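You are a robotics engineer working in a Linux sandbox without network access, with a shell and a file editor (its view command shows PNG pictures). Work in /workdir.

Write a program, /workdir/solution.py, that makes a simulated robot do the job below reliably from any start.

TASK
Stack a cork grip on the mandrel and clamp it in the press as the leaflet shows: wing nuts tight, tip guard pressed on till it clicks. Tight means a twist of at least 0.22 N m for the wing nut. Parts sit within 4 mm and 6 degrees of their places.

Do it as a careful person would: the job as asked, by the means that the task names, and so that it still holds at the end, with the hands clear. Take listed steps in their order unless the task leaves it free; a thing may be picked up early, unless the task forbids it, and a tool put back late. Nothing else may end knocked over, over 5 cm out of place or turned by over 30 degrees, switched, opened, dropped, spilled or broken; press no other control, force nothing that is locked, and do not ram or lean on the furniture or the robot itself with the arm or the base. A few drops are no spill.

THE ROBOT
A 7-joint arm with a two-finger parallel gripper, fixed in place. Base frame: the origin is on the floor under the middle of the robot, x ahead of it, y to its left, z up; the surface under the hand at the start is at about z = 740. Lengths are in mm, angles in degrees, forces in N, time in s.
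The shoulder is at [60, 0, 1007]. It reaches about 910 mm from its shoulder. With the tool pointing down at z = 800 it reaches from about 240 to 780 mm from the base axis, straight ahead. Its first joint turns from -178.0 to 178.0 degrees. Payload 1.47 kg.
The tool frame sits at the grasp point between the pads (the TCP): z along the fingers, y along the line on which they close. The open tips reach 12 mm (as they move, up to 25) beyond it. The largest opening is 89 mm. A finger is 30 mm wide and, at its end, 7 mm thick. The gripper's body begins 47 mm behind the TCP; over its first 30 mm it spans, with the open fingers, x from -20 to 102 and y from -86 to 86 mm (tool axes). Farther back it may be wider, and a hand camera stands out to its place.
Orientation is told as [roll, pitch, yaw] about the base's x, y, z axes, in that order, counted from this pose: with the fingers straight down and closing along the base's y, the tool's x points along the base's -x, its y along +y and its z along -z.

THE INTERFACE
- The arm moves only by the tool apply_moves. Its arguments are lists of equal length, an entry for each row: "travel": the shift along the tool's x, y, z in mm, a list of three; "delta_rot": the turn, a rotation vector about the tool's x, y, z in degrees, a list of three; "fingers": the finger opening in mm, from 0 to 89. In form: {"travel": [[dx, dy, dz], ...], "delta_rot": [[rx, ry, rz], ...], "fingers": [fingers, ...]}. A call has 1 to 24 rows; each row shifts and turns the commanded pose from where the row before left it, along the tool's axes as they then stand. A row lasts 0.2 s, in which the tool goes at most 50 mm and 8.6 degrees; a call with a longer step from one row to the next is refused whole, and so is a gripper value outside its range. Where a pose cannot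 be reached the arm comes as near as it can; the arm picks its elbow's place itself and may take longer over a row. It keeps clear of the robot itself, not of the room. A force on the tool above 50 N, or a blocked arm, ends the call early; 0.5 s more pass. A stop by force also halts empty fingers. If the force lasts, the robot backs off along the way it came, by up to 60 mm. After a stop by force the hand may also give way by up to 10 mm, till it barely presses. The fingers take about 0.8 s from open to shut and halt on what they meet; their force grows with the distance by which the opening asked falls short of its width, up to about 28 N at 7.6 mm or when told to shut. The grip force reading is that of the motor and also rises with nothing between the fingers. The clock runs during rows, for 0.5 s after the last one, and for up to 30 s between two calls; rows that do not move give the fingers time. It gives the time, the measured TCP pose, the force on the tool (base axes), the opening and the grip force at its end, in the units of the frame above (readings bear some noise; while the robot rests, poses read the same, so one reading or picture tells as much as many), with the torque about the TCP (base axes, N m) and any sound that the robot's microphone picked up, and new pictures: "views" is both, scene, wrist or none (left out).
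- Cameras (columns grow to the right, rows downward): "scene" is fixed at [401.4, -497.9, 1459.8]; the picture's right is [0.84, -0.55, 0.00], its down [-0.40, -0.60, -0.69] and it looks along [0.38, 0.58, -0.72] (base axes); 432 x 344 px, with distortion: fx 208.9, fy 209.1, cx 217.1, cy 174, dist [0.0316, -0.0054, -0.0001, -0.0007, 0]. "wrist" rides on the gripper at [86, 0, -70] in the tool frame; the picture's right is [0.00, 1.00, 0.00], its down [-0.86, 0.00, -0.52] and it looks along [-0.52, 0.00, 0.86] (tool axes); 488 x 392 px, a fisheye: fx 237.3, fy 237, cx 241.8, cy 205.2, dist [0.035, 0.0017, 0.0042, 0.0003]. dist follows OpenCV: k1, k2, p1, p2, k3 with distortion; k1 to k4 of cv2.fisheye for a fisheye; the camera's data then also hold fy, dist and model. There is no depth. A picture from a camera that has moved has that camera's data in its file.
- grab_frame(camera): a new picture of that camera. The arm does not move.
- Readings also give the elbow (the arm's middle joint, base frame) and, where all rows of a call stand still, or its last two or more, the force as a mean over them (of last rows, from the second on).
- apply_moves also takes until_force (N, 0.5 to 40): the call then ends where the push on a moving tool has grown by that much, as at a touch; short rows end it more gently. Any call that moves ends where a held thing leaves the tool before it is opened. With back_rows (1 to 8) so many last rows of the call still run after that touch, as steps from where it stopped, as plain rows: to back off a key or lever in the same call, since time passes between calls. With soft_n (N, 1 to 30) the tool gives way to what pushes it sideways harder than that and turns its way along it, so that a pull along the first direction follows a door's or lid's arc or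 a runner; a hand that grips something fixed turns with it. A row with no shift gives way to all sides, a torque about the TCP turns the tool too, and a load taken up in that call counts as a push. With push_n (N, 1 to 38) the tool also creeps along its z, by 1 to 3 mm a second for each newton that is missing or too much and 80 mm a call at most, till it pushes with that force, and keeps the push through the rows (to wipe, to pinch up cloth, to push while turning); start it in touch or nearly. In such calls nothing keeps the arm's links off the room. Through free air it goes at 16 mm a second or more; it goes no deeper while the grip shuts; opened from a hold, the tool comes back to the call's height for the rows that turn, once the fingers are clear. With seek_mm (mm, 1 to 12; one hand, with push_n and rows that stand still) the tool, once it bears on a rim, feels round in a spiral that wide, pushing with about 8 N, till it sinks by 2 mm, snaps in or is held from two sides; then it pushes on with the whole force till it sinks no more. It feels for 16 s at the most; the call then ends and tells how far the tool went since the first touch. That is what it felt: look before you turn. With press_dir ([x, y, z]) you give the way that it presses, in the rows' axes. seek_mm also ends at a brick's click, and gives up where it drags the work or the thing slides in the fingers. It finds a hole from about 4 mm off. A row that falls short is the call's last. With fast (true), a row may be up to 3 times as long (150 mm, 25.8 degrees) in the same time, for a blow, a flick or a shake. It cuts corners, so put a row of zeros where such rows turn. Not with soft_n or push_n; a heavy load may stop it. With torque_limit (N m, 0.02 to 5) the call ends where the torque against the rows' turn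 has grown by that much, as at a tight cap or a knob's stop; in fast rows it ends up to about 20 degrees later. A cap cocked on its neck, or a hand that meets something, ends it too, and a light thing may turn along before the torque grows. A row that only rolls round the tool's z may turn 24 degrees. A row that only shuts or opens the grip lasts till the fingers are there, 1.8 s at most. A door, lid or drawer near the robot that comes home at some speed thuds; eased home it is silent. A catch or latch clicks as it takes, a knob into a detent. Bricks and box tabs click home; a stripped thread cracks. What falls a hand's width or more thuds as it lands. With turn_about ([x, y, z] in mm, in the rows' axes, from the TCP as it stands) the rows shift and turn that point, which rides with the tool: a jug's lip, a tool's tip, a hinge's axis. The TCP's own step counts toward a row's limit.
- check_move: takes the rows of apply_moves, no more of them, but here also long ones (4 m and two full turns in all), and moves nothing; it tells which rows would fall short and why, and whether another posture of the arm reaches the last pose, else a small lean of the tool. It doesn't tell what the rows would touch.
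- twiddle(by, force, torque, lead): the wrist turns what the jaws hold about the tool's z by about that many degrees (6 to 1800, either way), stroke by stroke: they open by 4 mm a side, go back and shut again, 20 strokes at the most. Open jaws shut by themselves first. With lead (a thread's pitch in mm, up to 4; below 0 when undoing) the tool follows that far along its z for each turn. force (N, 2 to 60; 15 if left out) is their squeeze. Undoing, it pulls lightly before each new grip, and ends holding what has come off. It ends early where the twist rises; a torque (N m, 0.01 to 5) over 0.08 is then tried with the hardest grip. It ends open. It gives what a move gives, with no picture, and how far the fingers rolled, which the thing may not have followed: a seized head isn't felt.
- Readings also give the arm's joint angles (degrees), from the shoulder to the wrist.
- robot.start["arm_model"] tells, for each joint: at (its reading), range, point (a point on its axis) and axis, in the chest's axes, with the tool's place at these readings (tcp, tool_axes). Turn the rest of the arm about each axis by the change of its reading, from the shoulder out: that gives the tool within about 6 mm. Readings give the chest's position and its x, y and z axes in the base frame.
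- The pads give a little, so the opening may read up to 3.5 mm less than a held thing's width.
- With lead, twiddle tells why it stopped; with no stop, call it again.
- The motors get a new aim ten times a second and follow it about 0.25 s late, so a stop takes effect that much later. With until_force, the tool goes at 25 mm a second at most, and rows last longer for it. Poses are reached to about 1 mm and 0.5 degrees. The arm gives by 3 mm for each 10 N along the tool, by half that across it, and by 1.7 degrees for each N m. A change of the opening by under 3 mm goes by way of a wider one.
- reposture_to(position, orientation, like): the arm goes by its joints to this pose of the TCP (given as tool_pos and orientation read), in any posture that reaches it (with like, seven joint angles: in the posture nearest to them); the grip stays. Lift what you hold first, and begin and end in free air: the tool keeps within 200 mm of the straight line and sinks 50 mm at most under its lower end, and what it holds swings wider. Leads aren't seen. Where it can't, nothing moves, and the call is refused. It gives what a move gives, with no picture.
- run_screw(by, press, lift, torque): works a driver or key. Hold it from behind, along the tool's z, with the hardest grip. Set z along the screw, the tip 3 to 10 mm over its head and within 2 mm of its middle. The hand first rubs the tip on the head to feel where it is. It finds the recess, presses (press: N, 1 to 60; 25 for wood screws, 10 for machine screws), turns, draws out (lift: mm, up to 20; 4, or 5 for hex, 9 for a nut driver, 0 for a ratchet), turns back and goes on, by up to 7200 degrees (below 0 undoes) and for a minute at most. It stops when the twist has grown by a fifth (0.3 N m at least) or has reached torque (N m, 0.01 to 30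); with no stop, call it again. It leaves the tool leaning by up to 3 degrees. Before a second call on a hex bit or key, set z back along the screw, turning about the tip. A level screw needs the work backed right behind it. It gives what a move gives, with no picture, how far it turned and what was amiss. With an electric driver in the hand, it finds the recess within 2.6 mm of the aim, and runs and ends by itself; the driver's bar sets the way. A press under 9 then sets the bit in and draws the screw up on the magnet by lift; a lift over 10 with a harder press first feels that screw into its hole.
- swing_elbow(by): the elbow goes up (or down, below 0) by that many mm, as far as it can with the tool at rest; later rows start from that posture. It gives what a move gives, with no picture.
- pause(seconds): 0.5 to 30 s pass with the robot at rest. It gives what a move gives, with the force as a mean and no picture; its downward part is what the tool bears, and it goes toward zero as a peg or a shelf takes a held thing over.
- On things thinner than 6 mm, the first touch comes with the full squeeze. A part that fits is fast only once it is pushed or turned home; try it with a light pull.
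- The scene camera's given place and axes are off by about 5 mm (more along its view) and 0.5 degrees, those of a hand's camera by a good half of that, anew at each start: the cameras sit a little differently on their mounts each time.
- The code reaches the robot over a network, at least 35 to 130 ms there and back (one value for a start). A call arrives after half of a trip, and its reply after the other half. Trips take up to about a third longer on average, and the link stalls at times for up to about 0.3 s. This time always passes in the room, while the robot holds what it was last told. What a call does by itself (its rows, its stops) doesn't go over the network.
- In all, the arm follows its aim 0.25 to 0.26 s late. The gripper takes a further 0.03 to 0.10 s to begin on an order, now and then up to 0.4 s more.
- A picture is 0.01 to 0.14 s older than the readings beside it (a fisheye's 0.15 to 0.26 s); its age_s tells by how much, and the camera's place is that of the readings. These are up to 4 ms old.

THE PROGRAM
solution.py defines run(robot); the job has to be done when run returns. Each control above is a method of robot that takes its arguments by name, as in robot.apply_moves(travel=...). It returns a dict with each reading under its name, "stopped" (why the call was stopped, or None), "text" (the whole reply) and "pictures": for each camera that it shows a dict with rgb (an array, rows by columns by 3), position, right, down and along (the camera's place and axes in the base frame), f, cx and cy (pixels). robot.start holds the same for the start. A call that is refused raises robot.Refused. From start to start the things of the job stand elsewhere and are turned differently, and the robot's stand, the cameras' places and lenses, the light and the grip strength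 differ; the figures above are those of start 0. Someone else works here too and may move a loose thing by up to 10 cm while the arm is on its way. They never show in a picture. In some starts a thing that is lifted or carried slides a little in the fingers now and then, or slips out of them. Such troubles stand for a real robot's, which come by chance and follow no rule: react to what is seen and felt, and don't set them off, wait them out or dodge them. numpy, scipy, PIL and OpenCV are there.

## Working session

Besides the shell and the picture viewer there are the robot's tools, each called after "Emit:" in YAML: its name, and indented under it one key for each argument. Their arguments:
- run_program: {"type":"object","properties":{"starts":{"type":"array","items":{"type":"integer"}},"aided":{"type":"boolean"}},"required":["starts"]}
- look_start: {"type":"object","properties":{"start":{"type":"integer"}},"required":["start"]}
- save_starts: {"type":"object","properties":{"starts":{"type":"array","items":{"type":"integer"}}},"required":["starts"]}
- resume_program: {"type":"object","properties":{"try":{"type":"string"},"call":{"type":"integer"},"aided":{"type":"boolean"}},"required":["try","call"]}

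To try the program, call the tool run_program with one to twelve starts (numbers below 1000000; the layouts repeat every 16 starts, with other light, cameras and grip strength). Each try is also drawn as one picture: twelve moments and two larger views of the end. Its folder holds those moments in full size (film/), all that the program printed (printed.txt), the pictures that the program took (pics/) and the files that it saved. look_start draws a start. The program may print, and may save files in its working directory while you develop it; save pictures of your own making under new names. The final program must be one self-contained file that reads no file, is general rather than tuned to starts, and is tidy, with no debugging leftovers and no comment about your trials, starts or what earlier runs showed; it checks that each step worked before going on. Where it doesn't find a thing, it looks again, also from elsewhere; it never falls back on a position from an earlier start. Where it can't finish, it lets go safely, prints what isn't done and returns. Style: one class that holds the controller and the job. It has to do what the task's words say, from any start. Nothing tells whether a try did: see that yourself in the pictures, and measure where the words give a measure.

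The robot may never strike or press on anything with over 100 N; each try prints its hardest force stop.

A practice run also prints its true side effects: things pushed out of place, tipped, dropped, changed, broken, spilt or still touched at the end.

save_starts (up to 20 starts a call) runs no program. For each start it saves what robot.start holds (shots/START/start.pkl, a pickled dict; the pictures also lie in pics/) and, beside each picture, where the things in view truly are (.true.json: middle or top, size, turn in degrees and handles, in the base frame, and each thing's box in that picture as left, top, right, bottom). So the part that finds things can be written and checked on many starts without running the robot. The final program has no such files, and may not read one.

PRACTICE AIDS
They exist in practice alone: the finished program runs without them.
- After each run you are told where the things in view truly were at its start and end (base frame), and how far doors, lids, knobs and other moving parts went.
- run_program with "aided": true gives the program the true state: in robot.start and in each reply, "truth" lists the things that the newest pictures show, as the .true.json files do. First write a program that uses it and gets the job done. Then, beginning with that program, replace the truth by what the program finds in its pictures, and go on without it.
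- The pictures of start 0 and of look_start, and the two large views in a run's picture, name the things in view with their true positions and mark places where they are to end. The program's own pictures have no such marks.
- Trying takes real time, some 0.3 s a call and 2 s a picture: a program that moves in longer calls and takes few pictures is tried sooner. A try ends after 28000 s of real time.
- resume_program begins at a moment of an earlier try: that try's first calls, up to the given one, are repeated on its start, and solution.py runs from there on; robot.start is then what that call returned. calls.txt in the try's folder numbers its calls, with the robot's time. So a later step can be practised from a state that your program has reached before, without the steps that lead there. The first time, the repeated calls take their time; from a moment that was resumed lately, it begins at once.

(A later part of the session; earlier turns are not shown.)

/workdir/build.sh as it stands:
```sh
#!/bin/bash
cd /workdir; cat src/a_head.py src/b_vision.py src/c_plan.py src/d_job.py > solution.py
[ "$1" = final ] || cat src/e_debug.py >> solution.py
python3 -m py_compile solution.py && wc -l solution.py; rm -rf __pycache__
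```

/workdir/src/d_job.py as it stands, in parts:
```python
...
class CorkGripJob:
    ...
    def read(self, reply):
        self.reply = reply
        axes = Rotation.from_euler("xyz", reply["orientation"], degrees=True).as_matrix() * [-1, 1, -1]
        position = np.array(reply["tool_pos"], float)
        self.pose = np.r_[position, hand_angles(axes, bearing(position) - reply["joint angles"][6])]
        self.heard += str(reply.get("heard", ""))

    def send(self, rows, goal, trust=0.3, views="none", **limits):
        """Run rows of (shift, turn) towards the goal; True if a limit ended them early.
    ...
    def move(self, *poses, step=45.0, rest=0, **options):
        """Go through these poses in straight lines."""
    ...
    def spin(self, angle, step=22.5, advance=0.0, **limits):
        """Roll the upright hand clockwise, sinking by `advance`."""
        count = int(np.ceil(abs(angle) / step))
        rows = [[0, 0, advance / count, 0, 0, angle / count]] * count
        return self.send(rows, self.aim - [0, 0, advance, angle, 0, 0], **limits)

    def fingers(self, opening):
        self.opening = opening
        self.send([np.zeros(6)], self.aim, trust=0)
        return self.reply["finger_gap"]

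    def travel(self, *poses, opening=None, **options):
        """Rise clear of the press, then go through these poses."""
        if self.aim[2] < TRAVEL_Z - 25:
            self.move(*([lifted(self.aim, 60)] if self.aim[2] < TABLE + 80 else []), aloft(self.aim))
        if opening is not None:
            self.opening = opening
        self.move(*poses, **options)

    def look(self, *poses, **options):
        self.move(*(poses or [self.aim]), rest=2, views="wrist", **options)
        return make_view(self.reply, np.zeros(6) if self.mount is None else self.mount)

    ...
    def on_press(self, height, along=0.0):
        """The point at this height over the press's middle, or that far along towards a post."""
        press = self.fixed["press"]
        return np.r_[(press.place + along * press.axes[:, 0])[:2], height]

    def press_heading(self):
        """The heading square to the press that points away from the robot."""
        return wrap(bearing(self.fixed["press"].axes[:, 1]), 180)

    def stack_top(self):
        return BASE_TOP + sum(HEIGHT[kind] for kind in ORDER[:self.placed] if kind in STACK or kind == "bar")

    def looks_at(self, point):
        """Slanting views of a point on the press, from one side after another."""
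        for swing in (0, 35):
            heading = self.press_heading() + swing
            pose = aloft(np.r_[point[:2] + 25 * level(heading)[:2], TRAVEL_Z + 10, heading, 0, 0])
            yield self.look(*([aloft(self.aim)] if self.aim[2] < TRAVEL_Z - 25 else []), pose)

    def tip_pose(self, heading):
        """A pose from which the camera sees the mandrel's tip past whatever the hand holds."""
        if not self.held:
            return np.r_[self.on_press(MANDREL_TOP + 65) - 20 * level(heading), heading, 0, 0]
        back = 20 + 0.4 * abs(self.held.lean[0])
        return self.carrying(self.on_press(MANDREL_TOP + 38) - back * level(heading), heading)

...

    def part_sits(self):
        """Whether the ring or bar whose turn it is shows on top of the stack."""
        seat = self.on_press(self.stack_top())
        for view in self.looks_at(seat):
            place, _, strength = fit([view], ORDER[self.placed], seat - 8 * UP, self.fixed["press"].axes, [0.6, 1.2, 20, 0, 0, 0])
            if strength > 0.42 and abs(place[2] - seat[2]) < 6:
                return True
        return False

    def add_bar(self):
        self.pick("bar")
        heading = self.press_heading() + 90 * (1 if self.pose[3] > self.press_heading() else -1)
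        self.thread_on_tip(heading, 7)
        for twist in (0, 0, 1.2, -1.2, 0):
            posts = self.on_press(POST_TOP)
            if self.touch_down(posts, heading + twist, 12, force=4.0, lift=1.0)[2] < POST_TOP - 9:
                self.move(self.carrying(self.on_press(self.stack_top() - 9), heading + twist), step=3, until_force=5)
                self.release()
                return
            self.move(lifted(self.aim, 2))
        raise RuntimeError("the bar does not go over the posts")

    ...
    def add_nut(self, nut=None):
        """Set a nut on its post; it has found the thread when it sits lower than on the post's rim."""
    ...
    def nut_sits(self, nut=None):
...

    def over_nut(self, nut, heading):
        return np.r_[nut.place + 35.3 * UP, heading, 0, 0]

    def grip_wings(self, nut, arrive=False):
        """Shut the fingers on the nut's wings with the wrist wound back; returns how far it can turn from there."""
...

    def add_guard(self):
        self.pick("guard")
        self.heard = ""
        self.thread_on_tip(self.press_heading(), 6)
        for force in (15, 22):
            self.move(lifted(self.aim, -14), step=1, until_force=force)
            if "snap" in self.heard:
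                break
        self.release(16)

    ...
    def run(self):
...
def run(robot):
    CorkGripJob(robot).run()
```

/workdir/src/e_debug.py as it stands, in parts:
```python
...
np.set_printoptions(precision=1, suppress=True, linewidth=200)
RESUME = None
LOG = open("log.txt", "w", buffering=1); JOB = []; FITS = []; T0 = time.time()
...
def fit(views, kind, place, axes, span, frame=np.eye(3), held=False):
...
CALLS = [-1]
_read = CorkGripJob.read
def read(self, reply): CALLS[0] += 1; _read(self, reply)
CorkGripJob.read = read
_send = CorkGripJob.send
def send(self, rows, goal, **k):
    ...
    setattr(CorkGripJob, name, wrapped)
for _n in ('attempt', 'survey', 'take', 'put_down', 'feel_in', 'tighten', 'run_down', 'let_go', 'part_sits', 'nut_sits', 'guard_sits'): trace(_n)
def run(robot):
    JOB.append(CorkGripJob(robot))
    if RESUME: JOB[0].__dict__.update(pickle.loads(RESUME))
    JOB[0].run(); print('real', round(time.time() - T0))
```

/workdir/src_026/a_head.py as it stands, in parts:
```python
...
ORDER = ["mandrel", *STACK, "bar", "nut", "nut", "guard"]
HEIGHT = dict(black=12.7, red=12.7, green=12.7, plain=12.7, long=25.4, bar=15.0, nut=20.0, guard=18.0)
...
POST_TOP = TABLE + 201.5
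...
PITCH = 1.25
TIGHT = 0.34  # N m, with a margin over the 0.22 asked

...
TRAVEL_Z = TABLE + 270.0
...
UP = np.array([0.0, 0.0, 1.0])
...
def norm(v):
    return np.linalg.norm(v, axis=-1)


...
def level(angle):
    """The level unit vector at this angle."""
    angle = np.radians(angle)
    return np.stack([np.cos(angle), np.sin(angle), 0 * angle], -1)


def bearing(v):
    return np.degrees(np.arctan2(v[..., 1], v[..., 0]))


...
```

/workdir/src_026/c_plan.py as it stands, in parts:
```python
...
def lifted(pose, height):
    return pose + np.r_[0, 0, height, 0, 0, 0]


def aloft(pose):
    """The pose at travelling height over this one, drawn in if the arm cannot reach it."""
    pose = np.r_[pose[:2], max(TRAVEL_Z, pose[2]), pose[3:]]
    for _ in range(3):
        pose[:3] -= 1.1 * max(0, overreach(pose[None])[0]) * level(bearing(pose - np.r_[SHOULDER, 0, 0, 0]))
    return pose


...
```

```bash
cd /workdir; f(){ awk -v a=$1 -v b=$2 '$1>=a && $1<=b' runs/028_start14/log.txt | awk '{$1=$1};1' | sed 's/err \[[^]]*\]//; s/stopped in row/ST/' | cut -c1-175; }; f 28.5 110 | grep -v "survey\|<listcomp>" | grep -E "take|parts" | grep -E ">|fit|!|parts|gap (0|1|3[0-9])\." | head -24; echo; f 504 527 | grep -v " take "; echo; f 1678 1703 | grep -v " take [0-9]"
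```

```text
40.1 take 12 [ 651.5 -285. 1011. -16.4 0.1 0.1]  F [-0.4, 0.1, 0.5] Tz -0.01 gap 30.1
41.9 take 6 [ 649.1 -286.2 834.4 -16.6 -0.2 0. ]  F [0.2, 0.4, -0.2] Tz 0.03 gap 30.1
41.9 fit take nut [ 650. -287. 740.] d [-0.5 -0.7 0. ] [0. 0. 1.] s 0.82 true ([650.0, -286.0, 750.0], [740.0, 760.0], -172.0, 0)
43.5 take 1 [ 650.8 -287.2 795.2 -15.6 -0.2 0. ]  F [-0.7, -0.7, 0.3] Tz 0.0 gap 30.1
46.0 take 6 [ 650.1 -287.2 768.3 -15.6 -0.2 0. ]  F [-0.2, -0.7, 0.2] Tz -0.03 gap 30.1
46.8 take 1 [ 650.2 -287.1 768.4 -15.6 -0.2 0. ]  F [0.5, 0.1, 0.2] Tz 0.05 gap 30.1
47.9 take 1 [ 650.1 -287. 768.3 -15.6 0.2 -0.2]  F [-0.5, 0.4, 0.8] Tz -0.01 gap 0.0
49.1 ! take the fingers closed to 0 mm at the nut part
79.2 parts [-1.3 -2.6 0.6 0. -0.3 0. ] bar 818 -176 0.92; plain 362 -363 0.81; long 529 -219 0.79; plain 357 28 0.84; plain 881 169 0.86; long 649 183 0.83; red 674 -367 1.02;
79.2 > take ('nut', array([ 745.7, -280.9, 769.5, 132.9, -14. , 0. ]), 16, 30, np.float64(0.4)) real 116
91.0 take 32 [ 730.5 -275.9 1009.4 132.8 -14. 0.3]  F [-0.4, 0.4, -0.7] Tz -0.04 gap 30.4
92.8 take 6 [ 746.4 -280.4 839.9 133.1 -13.8 -0.2]  F [-0.1, -0.6, 0.3] Tz 0.0 gap 30.4
92.8 fit take nut [ 746. -280.9 740. ] d [ 0.8 -0.5 0. ] [0. 0. 0.2] s 0.90 true ([745.0, -281.0, 750.0], [740.0, 760.0], 158.0, 0)
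93.6 take 1 [ 747.2 -283.2 802.7 133. -14.3 -0.2]  F [0.0, 0.2, 1.6] Tz 0.0 gap 30.4
95.4 take 6 [ 745.3 -280. 767.9 133. -14.1 0. ]  F [0.2, -0.6, -0.3] Tz -0.02 gap 30.4
96.1 take 1 [ 746.2 -280.2 767.5 133. -14.1 0. ]  F [0.3, 0.3, 0.3] Tz 0.01 gap 30.4

504.7 looks_at 16 [ 624.3 -169.9 1020.3 0.4 -0.1 -0.2]  F [0.7, -0.5, 0.4] Tz -0.01 gap 50.1
504.7 fit part_sits bar [ 599.2 -169.8 916.1] d [-0.7 -0.2 6.7] [0. 0. 0.] s 0.71 true ([599.0, -170.0, 924.0], [916.0, 931.0], 90.0, 0)
504.7 < part_sits True
504.7 > attempt nut real 889
516.7 add_nut 6 [ 599.5 -109.2 1008.5 0.3 -0.2 0.1]  F [-0.4, 0.2, 0.0] Tz 0.01 gap 16.1 foot [ 600.2 -109.1 980.9]
517.8 check_hold 3 [ 598.4 -110.4 994.1 0.2 0.4 0.1]  F [1.0, -0.6, 0.5] Tz -0.03 gap 16.1 foot [ 599.4 -110.3 966.5]
517.8 fit slide nut [ 599.4 -110.6 965.1] d [-0. 0.2 1.4] [0. 0. 0.] s 0.77 true ([599.0, -110.0, 977.0], [967.0, 987.0], 0.0, 0)
518.6 touch_down 1 [ 593.2 -111.5 976.4 0.2 0.4 0.1]  F [-0.6, 0.7, 0.4] Tz 0.0 gap 16.1 foot [ 594.2 -111.4 948.8]
520.9 touch_down 13 [ 594. -110.1 968.9 0.2 0.3 0.1]  F [-0.5, -0.3, 0.7] Tz -0.01 gap 16.1 foot [ 594.9 -110. 941.3] ST 8: the force on the tool changed by as much as was ask
521.6 add_nut 1 [ 593.6 -110.6 974.1 0.2 0.3 0.1]  F [-0.2, 0.2, -0.3] Tz 0.01 gap 16.1 foot [ 594.5 -110.5 946.7]
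521.6 > feel_in [ 599.8 -109.6 941.5] 0.11986057688437768 1.15 5 real 913
522.4 touch_down 1 [ 598.8 -108.8 975.9 0.2 -0. -0.3]  F [0.5, -0.5, -1.0] Tz -0.01 gap 16.1 foot [ 599.6 -108.9 948.5]
524.4 touch_down 8 [ 598.5 -109.8 967.4 0.2 -0. -0.3]  F [0.3, -0.6, -0.1] Tz 0.03 gap 16.1 foot [ 599.3 -109.9 940. ] ST 7: the force on the tool changed by as much as was as
524.4 < feel_in True
525.6 release 1 [ 598.5 -109.7 967.4 0.2 -0. -0.3]  F [-0.3, -0.3, 0.4] Tz -0.01 gap 46.1
525.6 > nut_sits real 918
527.0 looks_at 4 [ 623.9 -109.2 1020.9 -0.2 -0.1 0.3]  F [-0.9, 0.0, 0.7] Tz 0.02 gap 46.1
527.0 fit nut_sits nut [ 598.6 -109.9 938.8] d [-1.2 -0.3 -0.9] [ 0. 0. -4.3] s 0.78 true ([600.0, -110.0, 950.0], [940.0, 960.0], -4.0, 0)
527.0 < nut_sits True
527.0 > attempt nut real 921

1678.0 tighten 1 [ 599.4 -107.6 968.9 -72.6 4.5 -0.5]  F [0.2, -0.4, 0.4] Tz 0.02 gap 46.0
1678.0 < tighten 5.599999999918509
1678.0 > attempt guard real 11852
1678.0 > take ('guard', array([ 376.5, -459.2, 769. , -50.6, 0. , 0. ]), 16.0, 30.0, np.float64(11.2)) real 11852
1683.4 fit take guard [ 376.6 -457.2 740. ] d [0.1 2. 0. ] [0. 0. 0.] s 1.05 true ([377.0, -457.0, 749.0], [740.0, 758.0], 108.0, 0)
1692.0 thread_on_tip 8 [ 580.4 -170.6 1024.2 -0.2 -0. 0. ]  F [-1.3, 0.0, -0.6] Tz 0.0 gap 15.8 foot [ 579.5 -170.6 994.9]
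1693.2 check_hold 3 [ 580.3 -169.8 1022.3 0.3 -0.2 -0.4]  F [-0.4, -0.2, 0.4] Tz -0.01 gap 15.8 foot [ 579.3 -170. 993. ]
1693.2 fit slide guard [ 579.3 -170.1 993. ] d [0. 0.1 0. ] [0. 0. 0.] s 0.95 true ([579.0, -170.0, 1002.0], [993.0, 1012.0], 159.0, 0)
1693.2 tip [ 599.5 -169.2 955. ] true ([600.0, -170.0, 849.0], [743.0, 955.0], 83.0, 0)
1693.2 > feel_in [ 599.5 -169.2 955. ] 0.11986057688437768 6 3 real 11876
1694.0 touch_down 1 [ 600.1 -168.5 990.7 0.4 -0.6 -0.1]  F [0.6, 0.2, -0.6] Tz -0.02 gap 15.8 foot [ 598.9 -168.6 961.4]
1696.8 touch_down 11 [ 600.8 -168.9 973.9 0.4 -0.5 0. ]  F [-0.1, -0.4, -0.3] Tz 0.01 gap 15.8 foot [ 599.7 -168.9 944.6]
1696.8 < feel_in True
1699.9 add_guard 14 [ 601.1 -169. 971.9 -0.1 0.1 -0.1]  F [0.5, 0.5, 0.3] Tz 0.0 gap 15.8 foot [ 600.3 -169. 942.6] ST 13: the force on the tool changed by as much as was ask 
1700.9 release 1 [ 601.1 -169.1 971.9 -0.1 -0.3 0.2]  F [1.0, 0.0, 0.3] Tz 0.02 gap 32.0
1700.9 > guard_sits real 11931
1702.2 looks_at 4 [ 624.2 -170. 1020.2 0.4 -0.3 0.3]  F [-0.2, 0.0, -1.1] Tz -0.02 gap 32.0
1702.2 fit guard_sits guard [ 599.2 -169.6 942.2] d [-0.7 0. -0.8] [0. 0. 0.] s 0.89 true ([600.0, -169.0, 952.0], [943.0, 962.0], 160.0, 0)
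1702.2 < guard_sits True
1702.2 > let_go real 11934
```

```bash
cd /workdir; python3 - <<'EOF'
s=open('src/d_job.py').read()
def swap(a,b,new):
    global s
    i=s.index(a); j=s.index(b,i); s=s[:i]+new+s[j:]
swap('    def looks_at','    def tip_pose','''    def looks_at(self, point):
        """Slanting views of a point on the press, from one side after another."""
        for swing in (0, 35):
            heading, beyond = self.press_heading() + swing, 20 + 0.3 * (POST_TOP - point[2])
            pose = aloft(np.r_[point[:2] + beyond * level(heading)[:2], TRAVEL_Z + 10, heading, 0, 0])
            yield self.look(*([aloft(self.aim)] if self.aim[2] < TRAVEL_Z - 25 else []), pose)

''')
swap('    def part_sits','    def add_bar','''    def part_sits(self):
        """Whether the ring or bar whose turn it is shows better on the stack than the face it should cover."""
        kind, seat = ORDER[self.placed], self.on_press(self.stack_top())
        axes, span = self.fixed["press"].axes, [0.7, 1.2, 1.5, 0, 0, 0]
        shape, place = ("bar", seat) if kind == "bar" else ("top", seat + HEIGHT[kind] * UP)
        return any(fit([view], shape, place, axes, span)[2] > fit([view], "top", seat, axes, span)[2]
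                   for view in self.looks_at(seat))

''')
swap('    def over_nut','    def add_guard','''    def grip_wings(self, nut):
        """Shut the fingers on the nut's wings with the wrist wound back; returns how far it can turn from there."""
        end = bearing(nut.place) - 85
        heading = end + 15 + (nut.yaw - end - 15) % 180
        pose = np.r_[nut.place + 35.3 * UP, heading, 0, 0]
        self.fingers(46)
        if norm((self.aim - pose)[:3]) > 5:
            self.move(lifted(self.aim, max(1, pose[2] + 25 - self.aim[2])), lifted(pose, 25), pose)
        else:
            self.spin(self.aim[3] - heading)
        if norm((self.pose - pose)[:3]) > 1 or norm((self.pose - pose)[3:]) > 1:
            self.move(pose)
        if not 1.5 < self.fingers(0) < 13:
            raise RuntimeError("the fingers did not close on a nut's wings")
        return heading - end

    def screw_down(self, nut, height, pace=9.0):
        """Turn a nut down to this height, stroke by stroke; True if it got tight on the bar before that."""
        for _ in range(30):
            if nut.place[2] < height + 0.05:
                return False
            step = 22.5 if nut.place[2] > self.stack_top() + 1 else pace
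            angle = min(self.grip_wings(nut), (nut.place[2] - height) * 360 / PITCH, 24 * step)
            before, twist = self.pose[3], self.reply["torque"][2]
            self.spin(angle, step, angle * PITCH / 360, torque_limit=max(TIGHT - twist, 0.1))
            nut.place, nut.yaw = nut.place - (before - self.pose[3]) * PITCH / 360 * UP, self.pose[3]
            if "torque" in (self.reply["stopped"] or "") and nut.place[2] < self.stack_top() + 2.5:
                return True
        raise RuntimeError("a nut binds on its post")

    def clamp(self):
        """Run one nut down close to the bar, then tighten the two in turn until neither gives any more."""
        for nut in self.nuts:
            if not self.nut_sits(nut):
                self.add_nut(nut)
        self.screw_down(self.nuts[0], self.stack_top() + 1.4)
        firm = 0
        for count in range(10):
            nut = self.nuts[1 - count % 2]
            height = nut.place[2]
            if not self.screw_down(nut, min(height, self.stack_top()) - 4, 9.0 if count < 2 else 4.0):
                raise RuntimeError("a nut turns without getting tight")
            firm = firm + 1 if (height - nut.place[2]) * 360 / PITCH < 12 else 0
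            if firm == 2:
                self.fingers(46)
                return
        raise RuntimeError("the nuts do not stay tight")

''')
s=s.replace('''    def fingers(self, opening):
        self.opening = opening
        self.send([np.zeros(6)], self.aim, trust=0)''','''    def fingers(self, opening):
        if opening != self.opening:
            self.opening = opening
            self.send([np.zeros(6)], self.aim, trust=0)''')
open('src/d_job.py','w').write(s)
s=open('src/a_head.py').read().replace('TIGHT = 0.34','TIGHT = 0.36'); open('src/a_head.py','w').write(s)
s=open('src/e_debug.py').read().replace("'tighten', 'run_down'","'screw_down'")
s=s.replace("    JOB[0].run()","""    JOB[0].run()
    if PROBE and JOB[0].placed == len(ORDER):
        j = JOB[0]
        for nut in j.nuts:
            j.grip_wings(nut); out = [j.reply['torque'][2]]
            for _ in range(3): j.spin(2.5, 2.5); out.append(j.reply['torque'][2])
            print('probe', nut.place[2].round(2), out)
        j.fingers(46); j.travel(aloft(j.aim))
    pass""").replace("RESUME = None","RESUME = None; PROBE = True")
open('src/e_debug.py','w').write(s)
EOF
./build.sh; tail -14 src/e_debug.py; grep -h "fit slide" runs/028_start*/log.txt | awk '{$1=$1};1' | sed 's/.*fit slide \([a-z]*\).* d \(\[[^]]*\]\).*/\1 \2/' | tr -d '[]' | awk '{if ($2*$2+$4*$4>1) print}' | tr '\n' ';'
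```

```text
1189 solution.py
    setattr(CorkGripJob, name, wrapped)
for _n in ('attempt', 'survey', 'take', 'put_down', 'feel_in', 'screw_down', 'let_go', 'part_sits', 'nut_sits', 'guard_sits'): trace(_n)
def run(robot):
    JOB.append(CorkGripJob(robot))
    if RESUME: JOB[0].__dict__.update(pickle.loads(RESUME))
    JOB[0].run()
    if PROBE and JOB[0].placed == len(ORDER):
        j = JOB[0]
        for nut in j.nuts:
            j.grip_wings(nut); out = [j.reply['torque'][2]]
            for _ in range(3): j.spin(2.5, 2.5); out.append(j.reply['torque'][2])
            print('probe', nut.place[2].round(2), out)
        j.fingers(46); j.travel(aloft(j.aim))
    pass; print('real', round(time.time() - T0))
nut -0. 0.2 1.4;nut  0. -0.2 1.1;mandrel -2.5 -0.1 0. ;
```

```bash
cd /workdir; python3 - <<'EOF'
s=open('src/e_debug.py').read()
s=s.replace("def read(self, reply): CALLS[0] += 1; _read(self, reply)","""def read(self, reply):
    CALLS[0] += 1; _read(self, reply)
    if time.time() - T0 > 2700: raise KeyError('watchdog')""")
open('src/e_debug.py','w').write(s)
EOF
./build.sh
```

```text
1191 solution.py
```

Emit:
run_program:
  starts: [4,6,13,15]
  aided: true

```text
start 4: the program ran to its end; ended at 686 s after 372 calls; force stops 0; side effects: none; picture: runs/029_start4/film.png
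truly, at the start (base frame, mm): steel mandrel middle [731.0, 198.0, 851.0], turned 90.0 degrees; black cork ring middle [737.0, 54.0, 746.0], turned 54.0 degrees; red cork ring middle [609.0, 200.0, 746.0], turned 84.0 degrees; plain cork ring middle [705.0, 390.0, 746.0], turned 18.0 degrees; plain cork ring middle [501.0, -72.0, 746.0], turned 166.0 degrees; long cork ring middle [558.0, 409.0, 753.0], turned -69.0 degrees; green cork ring middle [540.0, 213.0, 746.0], turned 66.0 degrees; long cork ring middle [829.0, 320.0, 753.0], turned 61.0 degrees; plain cork ring middle [695.0, 298.0, 746.0], turned -13.0 degrees; red cork ring middle [585.0, -374.0, 746.0], turned 138.0 degrees; black cork ring middle [709.0, -29.0, 746.0], turned -108.0 degrees; press bar middle [692.0, -193.0, 747.0], turned 100.0 degrees; wing nut middle [494.0, 20.0, 750.0], turned -98.0 degrees; wing nut middle [529.0, -128.0, 750.0], turned 69.0 degrees; tip guard middle [620.0, -147.0, 749.0], turned 85.0 degrees
truly, at the end (base frame, mm): long cork ring middle [600.0, 30.0, 828.0], turned -106.0 degrees; long cork ring middle [600.0, 30.0, 866.0], turned 56.0 degrees; press bar middle [600.0, 30.0, 925.0], turned 90.0 degrees; wing nut middle [600.0, 90.0, 943.0], turned 145.0 degrees; wing nut middle [600.0, -30.0, 941.0], turned -107.0 degrees; tip guard middle [600.0, 30.0, 952.0], turned 101.0 degrees
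Done: the grip is stacked and clamped, and the tip guard is on.
probe 933.33 [0.05, 0.12, 0.22, 0.23]
probe 931.21 [0.25, 0.42, 0.6, 0.66]
real 1373

start 6: the program ran to its end; ended at 698 s after 389 calls; force stops 0; side effects: none; picture: runs/029_start6/film.png
truly, at the start (base frame, mm): steel mandrel middle [731.0, 198.0, 851.0], turned 90.0 degrees; black cork ring middle [779.0, 76.0, 746.0], turned 164.0 degrees; red cork ring middle [418.0, 28.0, 746.0], turned -140.0 degrees; plain cork ring middle [529.0, -41.0, 746.0], turned 139.0 degrees; plain cork ring middle [482.0, 19.0, 746.0], turned 24.0 degrees; long cork ring middle [328.0, 239.0, 753.0], turned 63.0 degrees; green cork ring middle [635.0, -399.0, 746.0], turned 61.0 degrees; long cork ring middle [680.0, 351.0, 753.0], turned -70.0 degrees; plain cork ring middle [418.0, 159.0, 746.0], turned 41.0 degrees; red cork ring middle [703.0, -166.0, 746.0], turned -170.0 degrees; black cork ring middle [718.0, 106.0, 746.0], turned -94.0 degrees; press bar middle [433.0, -272.0, 747.0], turned 110.0 degrees; wing nut middle [564.0, 365.0, 750.0], turned 174.0 degrees; wing nut middle [688.0, -8.0, 750.0], turned 20.0 degrees; tip guard middle [534.0, -316.0, 749.0], turned -23.0 degrees
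truly, at the end (base frame, mm): plain cork ring middle [600.0, 30.0, 809.0], turned -178.0 degrees; plain cork ring middle [600.0, 30.0, 885.0], turned 42.0 degrees; long cork ring middle [600.0, 30.0, 828.0], turned 22.0 degrees; green cork ring middle [600.0, 31.0, 847.0], turned 100.0 degrees; long cork ring middle [601.0, 30.0, 866.0], turned -110.0 degrees; plain cork ring middle [600.0, 31.0, 797.0], turned 5.0 degrees; red cork ring middle [600.0, 30.0, 784.0], turned -174.0 degrees; black cork ring middle [600.0, 31.0, 771.0], turned -133.0 degrees; press bar middle [599.0, 30.0, 925.0], turned 90.0 degrees; wing nut middle [600.0, 90.0, 944.0], turned -129.0 degrees; wing nut middle [600.0, -30.0, 941.0], turned -25.0 degrees; tip guard middle [600.0, 30.0, 954.0], turned 9.0 degrees; cork grip leaflet middle [881.0, -322.0, 873.0], turned -95.0 degrees
Done: the grip is stacked and clamped, and the tip guard is on.
probe 933.62 [0.08, 0.12, 0.15, 0.13]
probe 930.77 [0.64, 0.75, 0.84, 0.82]
real 1245

start 13: the program ran to its end; ended at 907 s after 525 calls; force stops 0; side effects: none; picture: runs/029_start13/film.png
truly, at the start (base frame, mm): steel mandrel middle [731.0, 48.0, 851.0], turned 90.0 degrees; black cork ring middle [529.0, -43.0, 746.0], turned 5.0 degrees; red cork ring middle [441.0, -410.0, 746.0], turned -82.0 degrees; plain cork ring middle [693.0, -82.0, 746.0], turned -29.0 degrees; plain cork ring middle [455.0, -475.0, 746.0], turned -75.0 degrees; long cork ring middle [774.0, 194.0, 753.0], turned 81.0 degrees; green cork ring middle [453.0, -281.0, 746.0], turned -174.0 degrees; long cork ring middle [712.0, 219.0, 753.0], turned -135.0 degrees; plain cork ring middle [462.0, 229.0, 746.0], turned -157.0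 degrees; red cork ring middle [722.0, -178.0, 746.0], turned -47.0 degrees; black cork ring middle [662.0, 42.0, 746.0], turned 47.0 degrees; press bar middle [588.0, -312.0, 747.0], turned 7.0 degrees; wing nut middle [885.0, 66.0, 750.0], turned -65.0 degrees; wing nut middle [511.0, -422.0, 750.0], turned -74.0 degrees; tip guard middle [668.0, -390.0, 749.0], turned -111.0 degrees
truly, at the end (base frame, mm): steel mandrel middle [600.0, -120.0, 852.0], turned 80.0 degrees; long cork ring middle [600.0, -121.0, 866.0], turned 81.0 degrees; long cork ring middle [600.0, -120.0, 828.0], turned -154.0 degrees; press bar middle [600.0, -120.0, 924.0], turned 90.0 degrees; wing nut middle [600.0, -180.0, 941.0], turned -71.0 degrees; wing nut middle [600.0, -60.0, 943.0], turned -47.0 degrees; tip guard middle [600.0, -120.0, 955.0], turned -78.0 degrees; cork grip leaflet middle [912.0, -438.0, 873.0], turned -90.0 degrees
mandrel: the mandrel does not go into the hole
Done: the grip is stacked and clamped, and the tip guard is on.
probe 933.27 [0.15, 0.21, 0.17, 0.18]
probe 930.97 [0.58, 0.56, 0.59, 0.31]
real 2119

start 15: the program ran to its end; ended at 719 s after 387 calls; force stops 0; side effects: none; picture: runs/029_start15/film.png
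truly, at the start (base frame, mm): steel mandrel middle [781.0, 98.0, 851.0], turned 90.0 degrees; black cork ring middle [821.0, -82.0, 746.0], turned 12.0 degrees; red cork ring middle [591.0, -212.0, 746.0], turned 45.0 degrees; plain cork ring middle [561.0, -17.0, 746.0], turned 14.0 degrees; plain cork ring middle [723.0, -240.0, 746.0], turned 29.0 degrees; long cork ring middle [522.0, 157.0, 753.0], turned 99.0 degrees; green cork ring middle [578.0, 78.0, 746.0], turned -38.0 degrees; long cork ring middle [763.0, 23.0, 753.0], turned 48.0 degrees; plain cork ring middle [807.0, 264.0, 746.0], turned -61.0 degrees; red cork ring middle [507.0, -433.0, 746.0], turned 93.0 degrees; black cork ring middle [521.0, -104.0, 746.0], turned 45.0 degrees; press bar middle [638.0, -388.0, 747.0], turned 65.0 degrees; wing nut middle [651.0, 253.0, 750.0], turned 58.0 degrees; wing nut middle [415.0, -281.0, 750.0], turned 136.0 degrees; tip guard middle [774.0, -131.0, 749.0], turned 37.0 degrees
truly, at the end (base frame, mm): plain cork ring middle [650.0, -70.0, 809.0], turned -16.0 degrees; plain cork ring middle [650.0, -70.0, 797.0], turned 30.0 degrees; long cork ring middle [650.0, -70.0, 828.0], turned 70.0 degrees; green cork ring middle [650.0, -70.0, 847.0], turned -46.0 degrees; long cork ring middle [650.0, -70.0, 866.0], turned 41.0 degrees; plain cork ring middle [650.0, -70.0, 885.0], turned -67.0 degrees; red cork ring middle [650.0, -70.0, 784.0], turned 132.0 degrees; press bar middle [650.0, -71.0, 925.0], turned 90.0 degrees; wing nut middle [650.0, -130.0, 941.0], turned 61.0 degrees; wing nut middle [650.0, -10.0, 943.0], turned 132.0 degrees; tip guard middle [650.0, -70.0, 952.0], turned -22.0 degrees
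Done: the grip is stacked and clamped, and the tip guard is on.
probe 933.26 [0.08, 0.24, 0.22, 0.27]
probe 931.17 [0.25, 0.46, 0.5, 0.57]
real 1493
```

```bash
cd /workdir; for s in 6 15; do echo == $s; awk '/attempt tightening/{p=1} /attempt guard/{p=0} p' runs/029_start$s/log.txt | awk '{$1=$1};1' | sed 's/err \[[^]]*\]//; s/stopped in row/ST/; s/namespace(place=array//; s/yaw=np.float64//' | grep -E "screw_down|gap ([0-9]|1[0-9])\.[0-9]" | cut -c1-118 | tail -22; tail -16 runs/029_start$s/log.txt | awk '{$1=$1};1' | sed 's/err \[[^]]*\]//' | grep -E "gap ([0-9]|1[0-9])\.[0-9]" | cut -c1-110; done
```

```text
== 6
574.2 screw_down 8 [599.9 -29. 967.9 -88.1 -0.1 0.1]  F [0.3, 1.7, 0.0] Tz 0.02 gap 3.0
580.0 grip_wings 1 [600. -31. 968.2 91.8 0.4 -0.1]  F [0.7, 0.3, -0.6] Tz 0.02 gap 3.0
584.6 screw_down 20 [600.1 -28.6 967.6 -87.9 -0.4 0. ]  F [-1.0, 3.2, -0.6] Tz 0.04 gap 3.0
590.5 grip_wings 1 [600.2 -31.2 969. 91.8 -0. 0. ]  F [0.4, -0.2, 0.8] Tz 0.03 gap 3.0
595.1 screw_down 20 [599.9 -28.6 968.3 -88.1 -0.2 -0.2]  F [1.1, 3.2, -0.1] Tz 0.04 gap 3.0
600.9 grip_wings 1 [599.8 -30.7 968. 91.9 0.2 0. ]  F [2.6, 0.3, 0.2] Tz 0.01 gap 3.2
605.5 screw_down 20 [600.1 -29.1 967.5 -88.1 -0.4 0.1]  F [-0.1, 2.6, 0.4] Tz 0.04 gap 3.2
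611.4 grip_wings 1 [600.1 -31.4 966.7 92. -0. 0.1]  F [1.3, -0.7, -0.4] Tz -0.04 gap 3.3
617.0 screw_down 20 [598.8 -29.2 966.1 -29.2 -0.5 0. ]  F [1.1, 0.3, -0.6] Tz -0.07 gap 3.3 ST 15: the torque grew by 
617.0 < screw_down True
617.0 > screw_down ([600. , 89.8, 933.8]), (-76.50000000000001)) 928.4 9.0 real 902
624.2 grip_wings 1 [599.9 89.2 968. 103.7 -0.1 -0.2]  F [2.0, -0.2, 0.7] Tz 0.03 gap 3.2
625.6 screw_down 8 [599.3 89.3 967.9 57.2 -0.1 -0. ]  F [0.6, 1.0, 0.9] Tz -0.07 gap 3.2 ST 3: the torque grew by the 
625.6 < screw_down True
625.6 > screw_down ([599.8, -30.2, 930.8]), (-29.19999999999998)) 926.7833333333333 4.0 real 958
632.9 grip_wings 1 [600.5 -30.2 966.1 -28. -0. 0. ]  F [-0.9, -1.2, 2.4] Tz 0.65 gap 3.9
634.0 screw_down 15 [600.4 -30.2 966.1 -32.9 -0. 0. ]  F [0.9, 0.4, 0.6] Tz 0.39 gap 3.7 ST 3: the torque grew by the 
634.0 < screw_down True
634.0 > screw_down ([600. , 89.8, 933.6]), (57.20000000000002)) 928.4 4.0 real 1021
641.2 grip_wings 1 [599.8 89.7 968. 57.6 -0. 0. ]  F [-1.7, 2.2, -0.1] Tz 0.22 gap 3.0
642.2 screw_down 6 [599.7 89.7 968. 49.2 -0. 0.2]  F [-0.4, 0.9, -0.2] Tz -0.11 gap 3.0 ST 2: the torque grew by the a
642.2 < screw_down True
683.5 grip_wings 1 [599.3 89.3 967.8 49.5 0.2 0.1]  F [-3.7, 1.4, 1.7] Tz 0.08 gap 3.1
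684.4 run 1 [599.3 89.3 967.7 47.2 0.2 0.3]  F [-3.6, 1.0, 0.9] Tz 0.12 gap 3.1
685.2 run 1 [599.2 89.4 967.7 44.5 0.1 0.1]  F [0.1, 2.2, 0.2] Tz 0.15 gap 3.1
686.0 run 1 [599.3 89.4 967.7 42.4 0.1 0.3]  F [-1.5, 2.3, -0.7] Tz 0.13 gap 3.1
691.9 grip_wings 1 [599.7 -29.5 965.3 -32.2 -0.1 0.1]  F [0.2, -0.1, 0.7] Tz 0.64 gap 6.7
692.7 run 1 [599.7 -29.5 965.5 -34.4 -0. -0.1]  F [1.7, 2.0, 1.7] Tz 0.75 gap 6.7
693.6 run 1 [599.6 -29.6 965.5 -36.6 -0. 0.2]  F [3.6, 1.6, 0.0] Tz 0.84 gap 6.7
694.4 run 1 [599.5 -29.5 965.5 -39.2 0.2 0.1]  F [3.4, 1.9, 0.9] Tz 0.82 gap 7.8
== 15
613.6 screw_down 21 [ 650. -129.8 967.9 63.8 0.1 -0.2]  F [0.0, 0.5, 0.2] Tz 0.02 gap 3.3 ST 3: the torque grew by the
613.6 < screw_down True
613.6 > screw_down ([649.7, -10.2, 933.8]), (-76.2)) 928.4 9.0 real 827
618.5 grip_wings 1 [650. -10. 968.6 103.8 -0.1 0. ]  F [2.3, -0.6, -1.1] Tz 0.01 gap 3.2
621.9 screw_down 9 [650.1 -10.2 968.1 -28.3 -0.2 0.1]  F [0.3, 0.5, 0.4] Tz -0.09 gap 3.2 ST 7: the torque grew by the
621.9 < screw_down True
621.9 > screw_down ([ 650. , -130.2, 931.2]), (63.80000000000001)) 927.1729166666667 4.0 real 871
630.5 grip_wings 1 [ 649.8 -130.1 967.1 64.4 -0. -0.1]  F [-0.6, 0.7, 2.9] Tz 0.33 gap 3.6
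631.4 screw_down 24 [ 649.8 -130.1 967.1 64.2 0.1 -0.1]  F [1.8, -0.8, 0.4] Tz 0.17 gap 3.3 ST 2: the torque grew by t
631.4 < screw_down True
631.4 > screw_down ([649.7, -10.2, 933.3]), (-28.300000000000015)) 928.4 4.0 real 908
639.3 grip_wings 1 [650.1 -10.3 968.5 -28.2 -0. 0. ]  F [-0.5, 0.6, 1.5] Tz 0.09 gap 3.1
642.5 screw_down 15 [650. -10.4 968.5 -48.7 -0.3 -0. ]  F [-2.3, 0.6, 1.7] Tz -0.07 gap 3.1 ST 7: the torque grew by t
642.5 < screw_down True
642.5 > screw_down ([ 650. , -130.2, 931.2]), (64.2)) 927.1722222222222 4.0 real 1003
650.9 grip_wings 1 [ 649.9 -130.3 966.2 64.6 -0. 0.1]  F [-0.7, -0.6, 1.7] Tz 0.31 gap 3.5
651.8 screw_down 24 [ 649.9 -130.3 966.2 64. -0.1 0. ]  F [-0.3, -1.3, 1.6] Tz 0.02 gap 3.1 ST 2: the torque grew by t
651.8 < screw_down True
651.8 > screw_down ([649.7, -10.2, 933.3]), (-48.69999999999999)) 928.4 4.0 real 1063
660.2 grip_wings 1 [650.6 -10.6 968.5 -48.7 0.3 0.2]  F [-0.3, -0.8, -0.5] Tz 0.14 gap 2.8
661.3 screw_down 10 [650.6 -10.6 968.5 -52.8 0.3 0.1]  F [1.7, -0.6, -0.1] Tz 0.04 gap 2.8 ST 3: the torque grew by th
661.3 < screw_down True
702.8 grip_wings 1 [649.8 -9.7 968.3 -52.5 -0.2 0. ]  F [2.9, 1.7, 0.1] Tz 0.08 gap 3.2
703.6 run 1 [649.8 -9.8 968.3 -54.8 -0.3 0.2]  F [1.5, 1.4, 1.4] Tz 0.24 gap 3.2
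704.5 run 1 [649.8 -9.7 968.3 -57.3 -0.2 0.1]  F [3.3, 0.5, -0.1] Tz 0.22 gap 3.3
705.2 run 1 [649.8 -9.7 968.3 -59.7 -0.3 0. ]  F [2.3, 1.0, -0.4] Tz 0.27 gap 3.3
713.1 grip_wings 1 [ 649.5 -130.9 966.3 64.3 -0. 0.2]  F [-1.6, 1.8, 0.0] Tz 0.25 gap 3.5
714.1 run 1 [ 649.4 -130.8 966.3 62. -0.1 -0.1]  F [-2.0, -0.3, 1.5] Tz 0.46 gap 3.5
714.9 run 1 [ 649.4 -130.8 966.3 59.5 -0.1 -0.1]  F [-3.4, -0.5, 5.3] Tz 0.5 gap 3.5
715.7 run 1 [ 649.3 -130.8 966.3 57.2 -0.1 -0.1]  F [3.0, 1.0, 0.9] Tz 0.57 gap 3.5
```

```bash
cd /workdir; awk '/attempt mandrel/{p=1} /attempt red/{p=0; exit} p' runs/029_start13/log.txt | awk '{$1=$1};1' | sed 's/err \[[^]]*\]//; s/stopped in row/ST/; s/F \[[^]]*\] Tz [-0-9.]*//' | grep -v "listcomp\|survey [0-9]" | awk '!/touch_down/ || /ST/' | sed 's/\(touch_down\) [0-9]* \[[^]]*\]/\1/' | cut -c1-150 | head -90
```

```text
29.6 > attempt mandrel real 77
43.8 stand_mandrel 14 [ 727.1 50.9 1013.1 4.1 20. 0.2]   gap 40.1
47.1 stand_mandrel 13 [726.6 48.7 951.3 4.1 19.8 -0.1]   gap 40.1
47.9 stand_mandrel 1 [726.5 48.7 951.6 4.1 19.8 -0.1]   gap 40.1
49.2 stand_mandrel 1 [726.8 49. 951.5 4.1 19.8 -0. ]   gap 5.8
50.7 move_mandrel 4 [726.8 48.9 982.1 4.1 19.8 -0.1]   gap 5.8 foot [730.1 48.8 775.6]
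53.4 move_mandrel 10 [ 595.3 -120.5 1002.4 4.1 19.9 -0.1]   gap 5.8 foot [ 599. -120.6 795.9]
54.6 check_hold 3 [ 595.7 -101.7 981.9 3.6 19.8 -0.1]   gap 5.8 foot [ 599. -101.8 775.4]
54.6 fit slide mandrel [ 587.1 -103.5 775.4] d [-12. -0.9 0. ] [0. 0. 0.] s 0.46 true ([600.0, -102.0, 882.0], [775.0, 988.0], 89.0, 0)
54.6 > feel_in [ 599.8 -120. 765. ] 3.9775846119404674 10 4 real 104
57.5 touch_down   gap 5.8 foot [ 600.3 -118.6 765. ] ST 6: the force on the tool changed by as much as was aske
60.1 touch_down   gap 5.8 foot [ 598.8 -120.3 765. ] ST 4: the force on the tool changed by as much as was aske
62.9 touch_down   gap 5.8 foot [ 601.6 -120.7 764.8] ST 6: the force on the tool changed by as much as was aske
65.6 touch_down   gap 5.8 foot [ 598.6 -119.5 764.8] ST 5: the force on the tool changed by as much as was aske
66.4 feel_in 1 [ 608.7 -119.2 985. 4. 19.5 0.2]   gap 5.8 foot [ 598.9 -120.1 778.5]
66.4 < feel_in False
67.7 check_hold 3 [ 607.7 -100.1 981.3 4.2 20. -0.2]   gap 5.8 foot [ 599.8 -102.2 774.8]
67.7 fit slide mandrel [ 589.9 -103.3 774.8] d [-10. -0.3 0. ] [0. 0. 0.] s 0.51 true ([612.0, -100.0, 881.0], [775.0, 987.0], 90.0, 0)
67.7 > feel_in [ 599.8 -120. 765. ] 3.9775846119404674 10 6 real 127
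70.7 touch_down   gap 5.8 foot [ 600. -120.6 764.9] ST 8: the force on the tool changed by as much as was aske
73.3 touch_down   gap 5.8 foot [ 598.9 -119.2 764.9] ST 5: the force on the tool changed by as much as was aske
76.0 touch_down   gap 5.8 foot [ 600.5 -120.2 764.7] ST 5: the force on the tool changed by as much as was aske
78.8 touch_down   gap 5.8 foot [ 602.4 -118.1 764.8] ST 5: the force on the tool changed by as much as was aske
81.4 touch_down   gap 5.8 foot [ 599.5 -119.5 764.7] ST 4: the force on the tool changed by as much as was aske
84.1 touch_down   gap 5.8 foot [ 597.1 -120. 764.9] ST 5: the force on the tool changed by as much as was aske
85.0 feel_in 1 [ 617.5 -117.9 984.9 3.9 19.4 0.2]   gap 5.8 foot [ 597.5 -119.8 778.7]
85.0 < feel_in False
86.2 check_hold 3 [617.4 -99.4 982.5 4.1 19.9 -0.2]   gap 5.8 foot [ 599.3 -102.6 776.1]
86.2 fit slide mandrel [ 606.4 -101.5 776.1] d [7.2 0.6 0. ] [0. 0. 0.] s 0.56 true ([620.0, -99.0, 882.0], [776.0, 988.0], 89.0, 1)
86.2 > feel_in [ 599.8 -120. 765. ] 3.9775846119404674 10 9 real 159
89.2 touch_down   gap 5.8 foot [ 600.8 -120.3 764.8] ST 7: the force on the tool changed by as much as was aske
91.6 touch_down   gap 5.8 foot [ 599.5 -120.9 764.9] ST 4: the force on the tool changed by as much as was aske
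94.2 touch_down   gap 5.8 foot [ 599.6 -118.2 764.9] ST 5: the force on the tool changed by as much as was aske
96.8 touch_down   gap 5.8 foot [ 598.8 -119.4 765.1] ST 5: the force on the tool changed by as much as was aske
99.7 touch_down   gap 5.8 foot [ 601.7 -119.9 765. ] ST 6: the force on the tool changed by as much as was aske
102.3 touch_down   gap 5.8 foot [ 598.8 -118.9 764.9] ST 5: the force on the tool changed by as much as was aske
105.0 touch_down   gap 5.8 foot [ 599.3 -119.1 765. ] ST 5: the force on the tool changed by as much as was aske
107.7 touch_down   gap 5.8 foot [ 601.6 -120.1 764.7] ST 5: the force on the tool changed by as much as was aske
110.3 touch_down   gap 5.8 foot [ 599. -120.7 765. ] ST 5: the force on the tool changed by as much as was aske
111.2 feel_in 1 [ 611.1 -117. 984.7 4.1 19.6 -0.4]   gap 5.8 foot [ 599.1 -119.8 778.3]
111.2 < feel_in False
112.4 check_hold 3 [ 609.7 -100.7 981.3 4. 20. 0. ]   gap 5.8 foot [ 599. -102. 774.8]
112.4 fit slide mandrel [ 589.7 -103.6 774.8] d [-9.4 -0.9 0. ] [0. 0. 0.] s 0.51 true ([612.0, -100.0, 881.0], [775.0, 987.0], 88.0, 2)
112.4 > feel_in [ 599.8 -120. 765. ] 3.9775846119404674 10 12 real 203
115.6 touch_down   gap 5.8 foot [ 600.6 -119. 764.8] ST 8: the force on the tool changed by as much as was aske
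118.1 touch_down   gap 5.8 foot [ 600.3 -120.7 764.9] ST 4: the force on the tool changed by as much as was aske
120.9 touch_down   gap 5.8 foot [ 597.3 -119.7 765.1] ST 5: the force on the tool changed by as much as was aske
123.5 touch_down   gap 5.8 foot [ 599.5 -120.9 764.7] ST 5: the force on the tool changed by as much as was aske
126.1 touch_down   gap 5.8 foot [ 600.4 -118.6 764.8] ST 4: the force on the tool changed by as much as was aske
128.8 touch_down   gap 5.8 foot [ 598.4 -119.1 764.8] ST 5: the force on the tool changed by as much as was aske
131.4 touch_down   gap 5.8 foot [ 599.7 -120.3 764.6] ST 4: the force on the tool changed by as much as was aske
134.1 touch_down   gap 5.8 foot [ 599.6 -119. 764.5] ST 5: the force on the tool changed by as much as was aske
136.7 touch_down   gap 5.8 foot [ 600.8 -119.1 764.9] ST 5: the force on the tool changed by as much as was aske
139.3 touch_down   gap 5.8 foot [ 598.4 -121.7 764.6] ST 5: the force on the tool changed by as much as was aske
142.0 touch_down   gap 5.8 foot [ 601.9 -119.9 764.8] ST 5: the force on the tool changed by as much as was aske
144.7 touch_down   gap 5.8 foot [ 598.4 -120.6 764.7] ST 5: the force on the tool changed by as much as was aske
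145.5 feel_in 1 [ 618.3 -117.7 984.4 3.6 19.7 0. ]   gap 5.8 foot [ 597.2 -120.5 777.9]
145.5 < feel_in False
145.5 > let_go real 257
145.5 > put_down real 257
146.3 move_mandrel 1 [ 618.4 -117.7 985.7 3.6 19.8 0. ]   gap 5.8 foot [ 597.7 -120.5 779.2]
149.1 move_mandrel 10 [ 748.8 53.2 1000.2 3.6 19.8 0. ]   gap 5.8 foot [728.1 50.4 793.7]
150.4 check_hold 3 [749.3 70.6 986.4 3.8 19.9 -0.3]   gap 5.8 foot [729. 66.8 779.9]
150.4 fit slide mandrel [740.3 68.7 779.9] d [11.4 1.2 0. ] [0. 0. 0.] s 0.64 true ([750.0, 70.0, 886.0], [780.0, 992.0], 87.0, 3)
150.4 > feel_in [730. 50.1 770. ] 3.5999999999999828 10 4 real 266
153.5 touch_down   gap 5.8 foot [731.4 49.9 769.7] ST 7: the force on the tool changed by as much as was aske
156.3 touch_down   gap 5.8 foot [729.9 49.5 769.8] ST 5: the force on the tool changed by as much as was aske
159.2 touch_down   gap 5.8 foot [729.2 51.2 769.8] ST 5: the force on the tool changed by as much as was aske
161.8 touch_down   gap 5.8 foot [730.6 51.7 769.8] ST 5: the force on the tool changed by as much as was aske
162.9 feel_in 1 [739.9 50.3 990.7 3.6 19.9 0.4]   gap 5.8 foot [730.7 50.7 784.4]
162.9 < feel_in False
164.1 check_hold 3 [739.1 70.6 987.1 3.4 20. -0.4]   gap 5.8 foot [730.4 68.4 780.7]
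164.1 fit slide mandrel [733.6 68.9 780.7] d [3.2 0.3 0. ] [0. 0. 0.] s 0.56 true ([740.0, 70.0, 887.0], [781.0, 993.0], 87.0, 3)
164.1 > feel_in [730. 50.1 770. ] 3.5999999999999828 10 6 real 289
168.5 < feel_in True
171.7 move_mandrel 14 [734.9 50.6 951. 3.5 20.1 -0.1]   gap 5.8 foot [729.7 50. 744.6] ST 13: the force on the tool changed by as much as was ask
173.0 release 1 [734.9 50.6 950.9 3.5 20.1 -0.1]   gap 39.8
174.0 let_go 2 [ 735.9 50.4 1008.4 3.5 19.9 -0.1]   gap 39.8
174.9 let_go 1 [ 735.4 50.9 1008.8 3.6 19.9 -0.1]   gap 39.8
174.9 > survey real 301
201.3 parts [-3.6 1.7 -0.1 -0. 0.3 0.2] bar 588 -312 1.02; long 774 193 0.92; plain 463 229 0.92; red 442 -410 1.09; long 712 219 0.91; plain 693 -82 
206.0 mandrel_stands 1 [ 560. -101.3 1009.6 -100.1 10.2 0.2]   gap 88.5
209.9 <genexpr> 16 [ 580.1 -119.9 1019.1 0. 0.1 0.1]   gap 88.5
209.9 tip None true ([734.0, 51.0, 851.0], [745.0, 957.0], 87.0, 3)
211.9 <genexpr> 7 [ 582.7 -132. 1020.2 35.2 0.1 0.1]   gap 88.5
211.9 tip None true ([734.0, 51.0, 851.0], [745.0, 957.0], 87.0, 3)
213.8 stand_mandrel 6 [ 724.7 50.1 1012.3 3.9 19.8 -0.1]   gap 39.7
216.8 stand_mandrel 12 [729.6 49.9 952.4 3.9 20.2 0.3]   gap 39.7
217.7 stand_mandrel 1 [728.6 50.4 953. 4. 20.2 0.3]   gap 39.7
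219.0 stand_mandrel 1 [728.7 50.1 952.7 4. 20. 0.1]   gap 6.0
```

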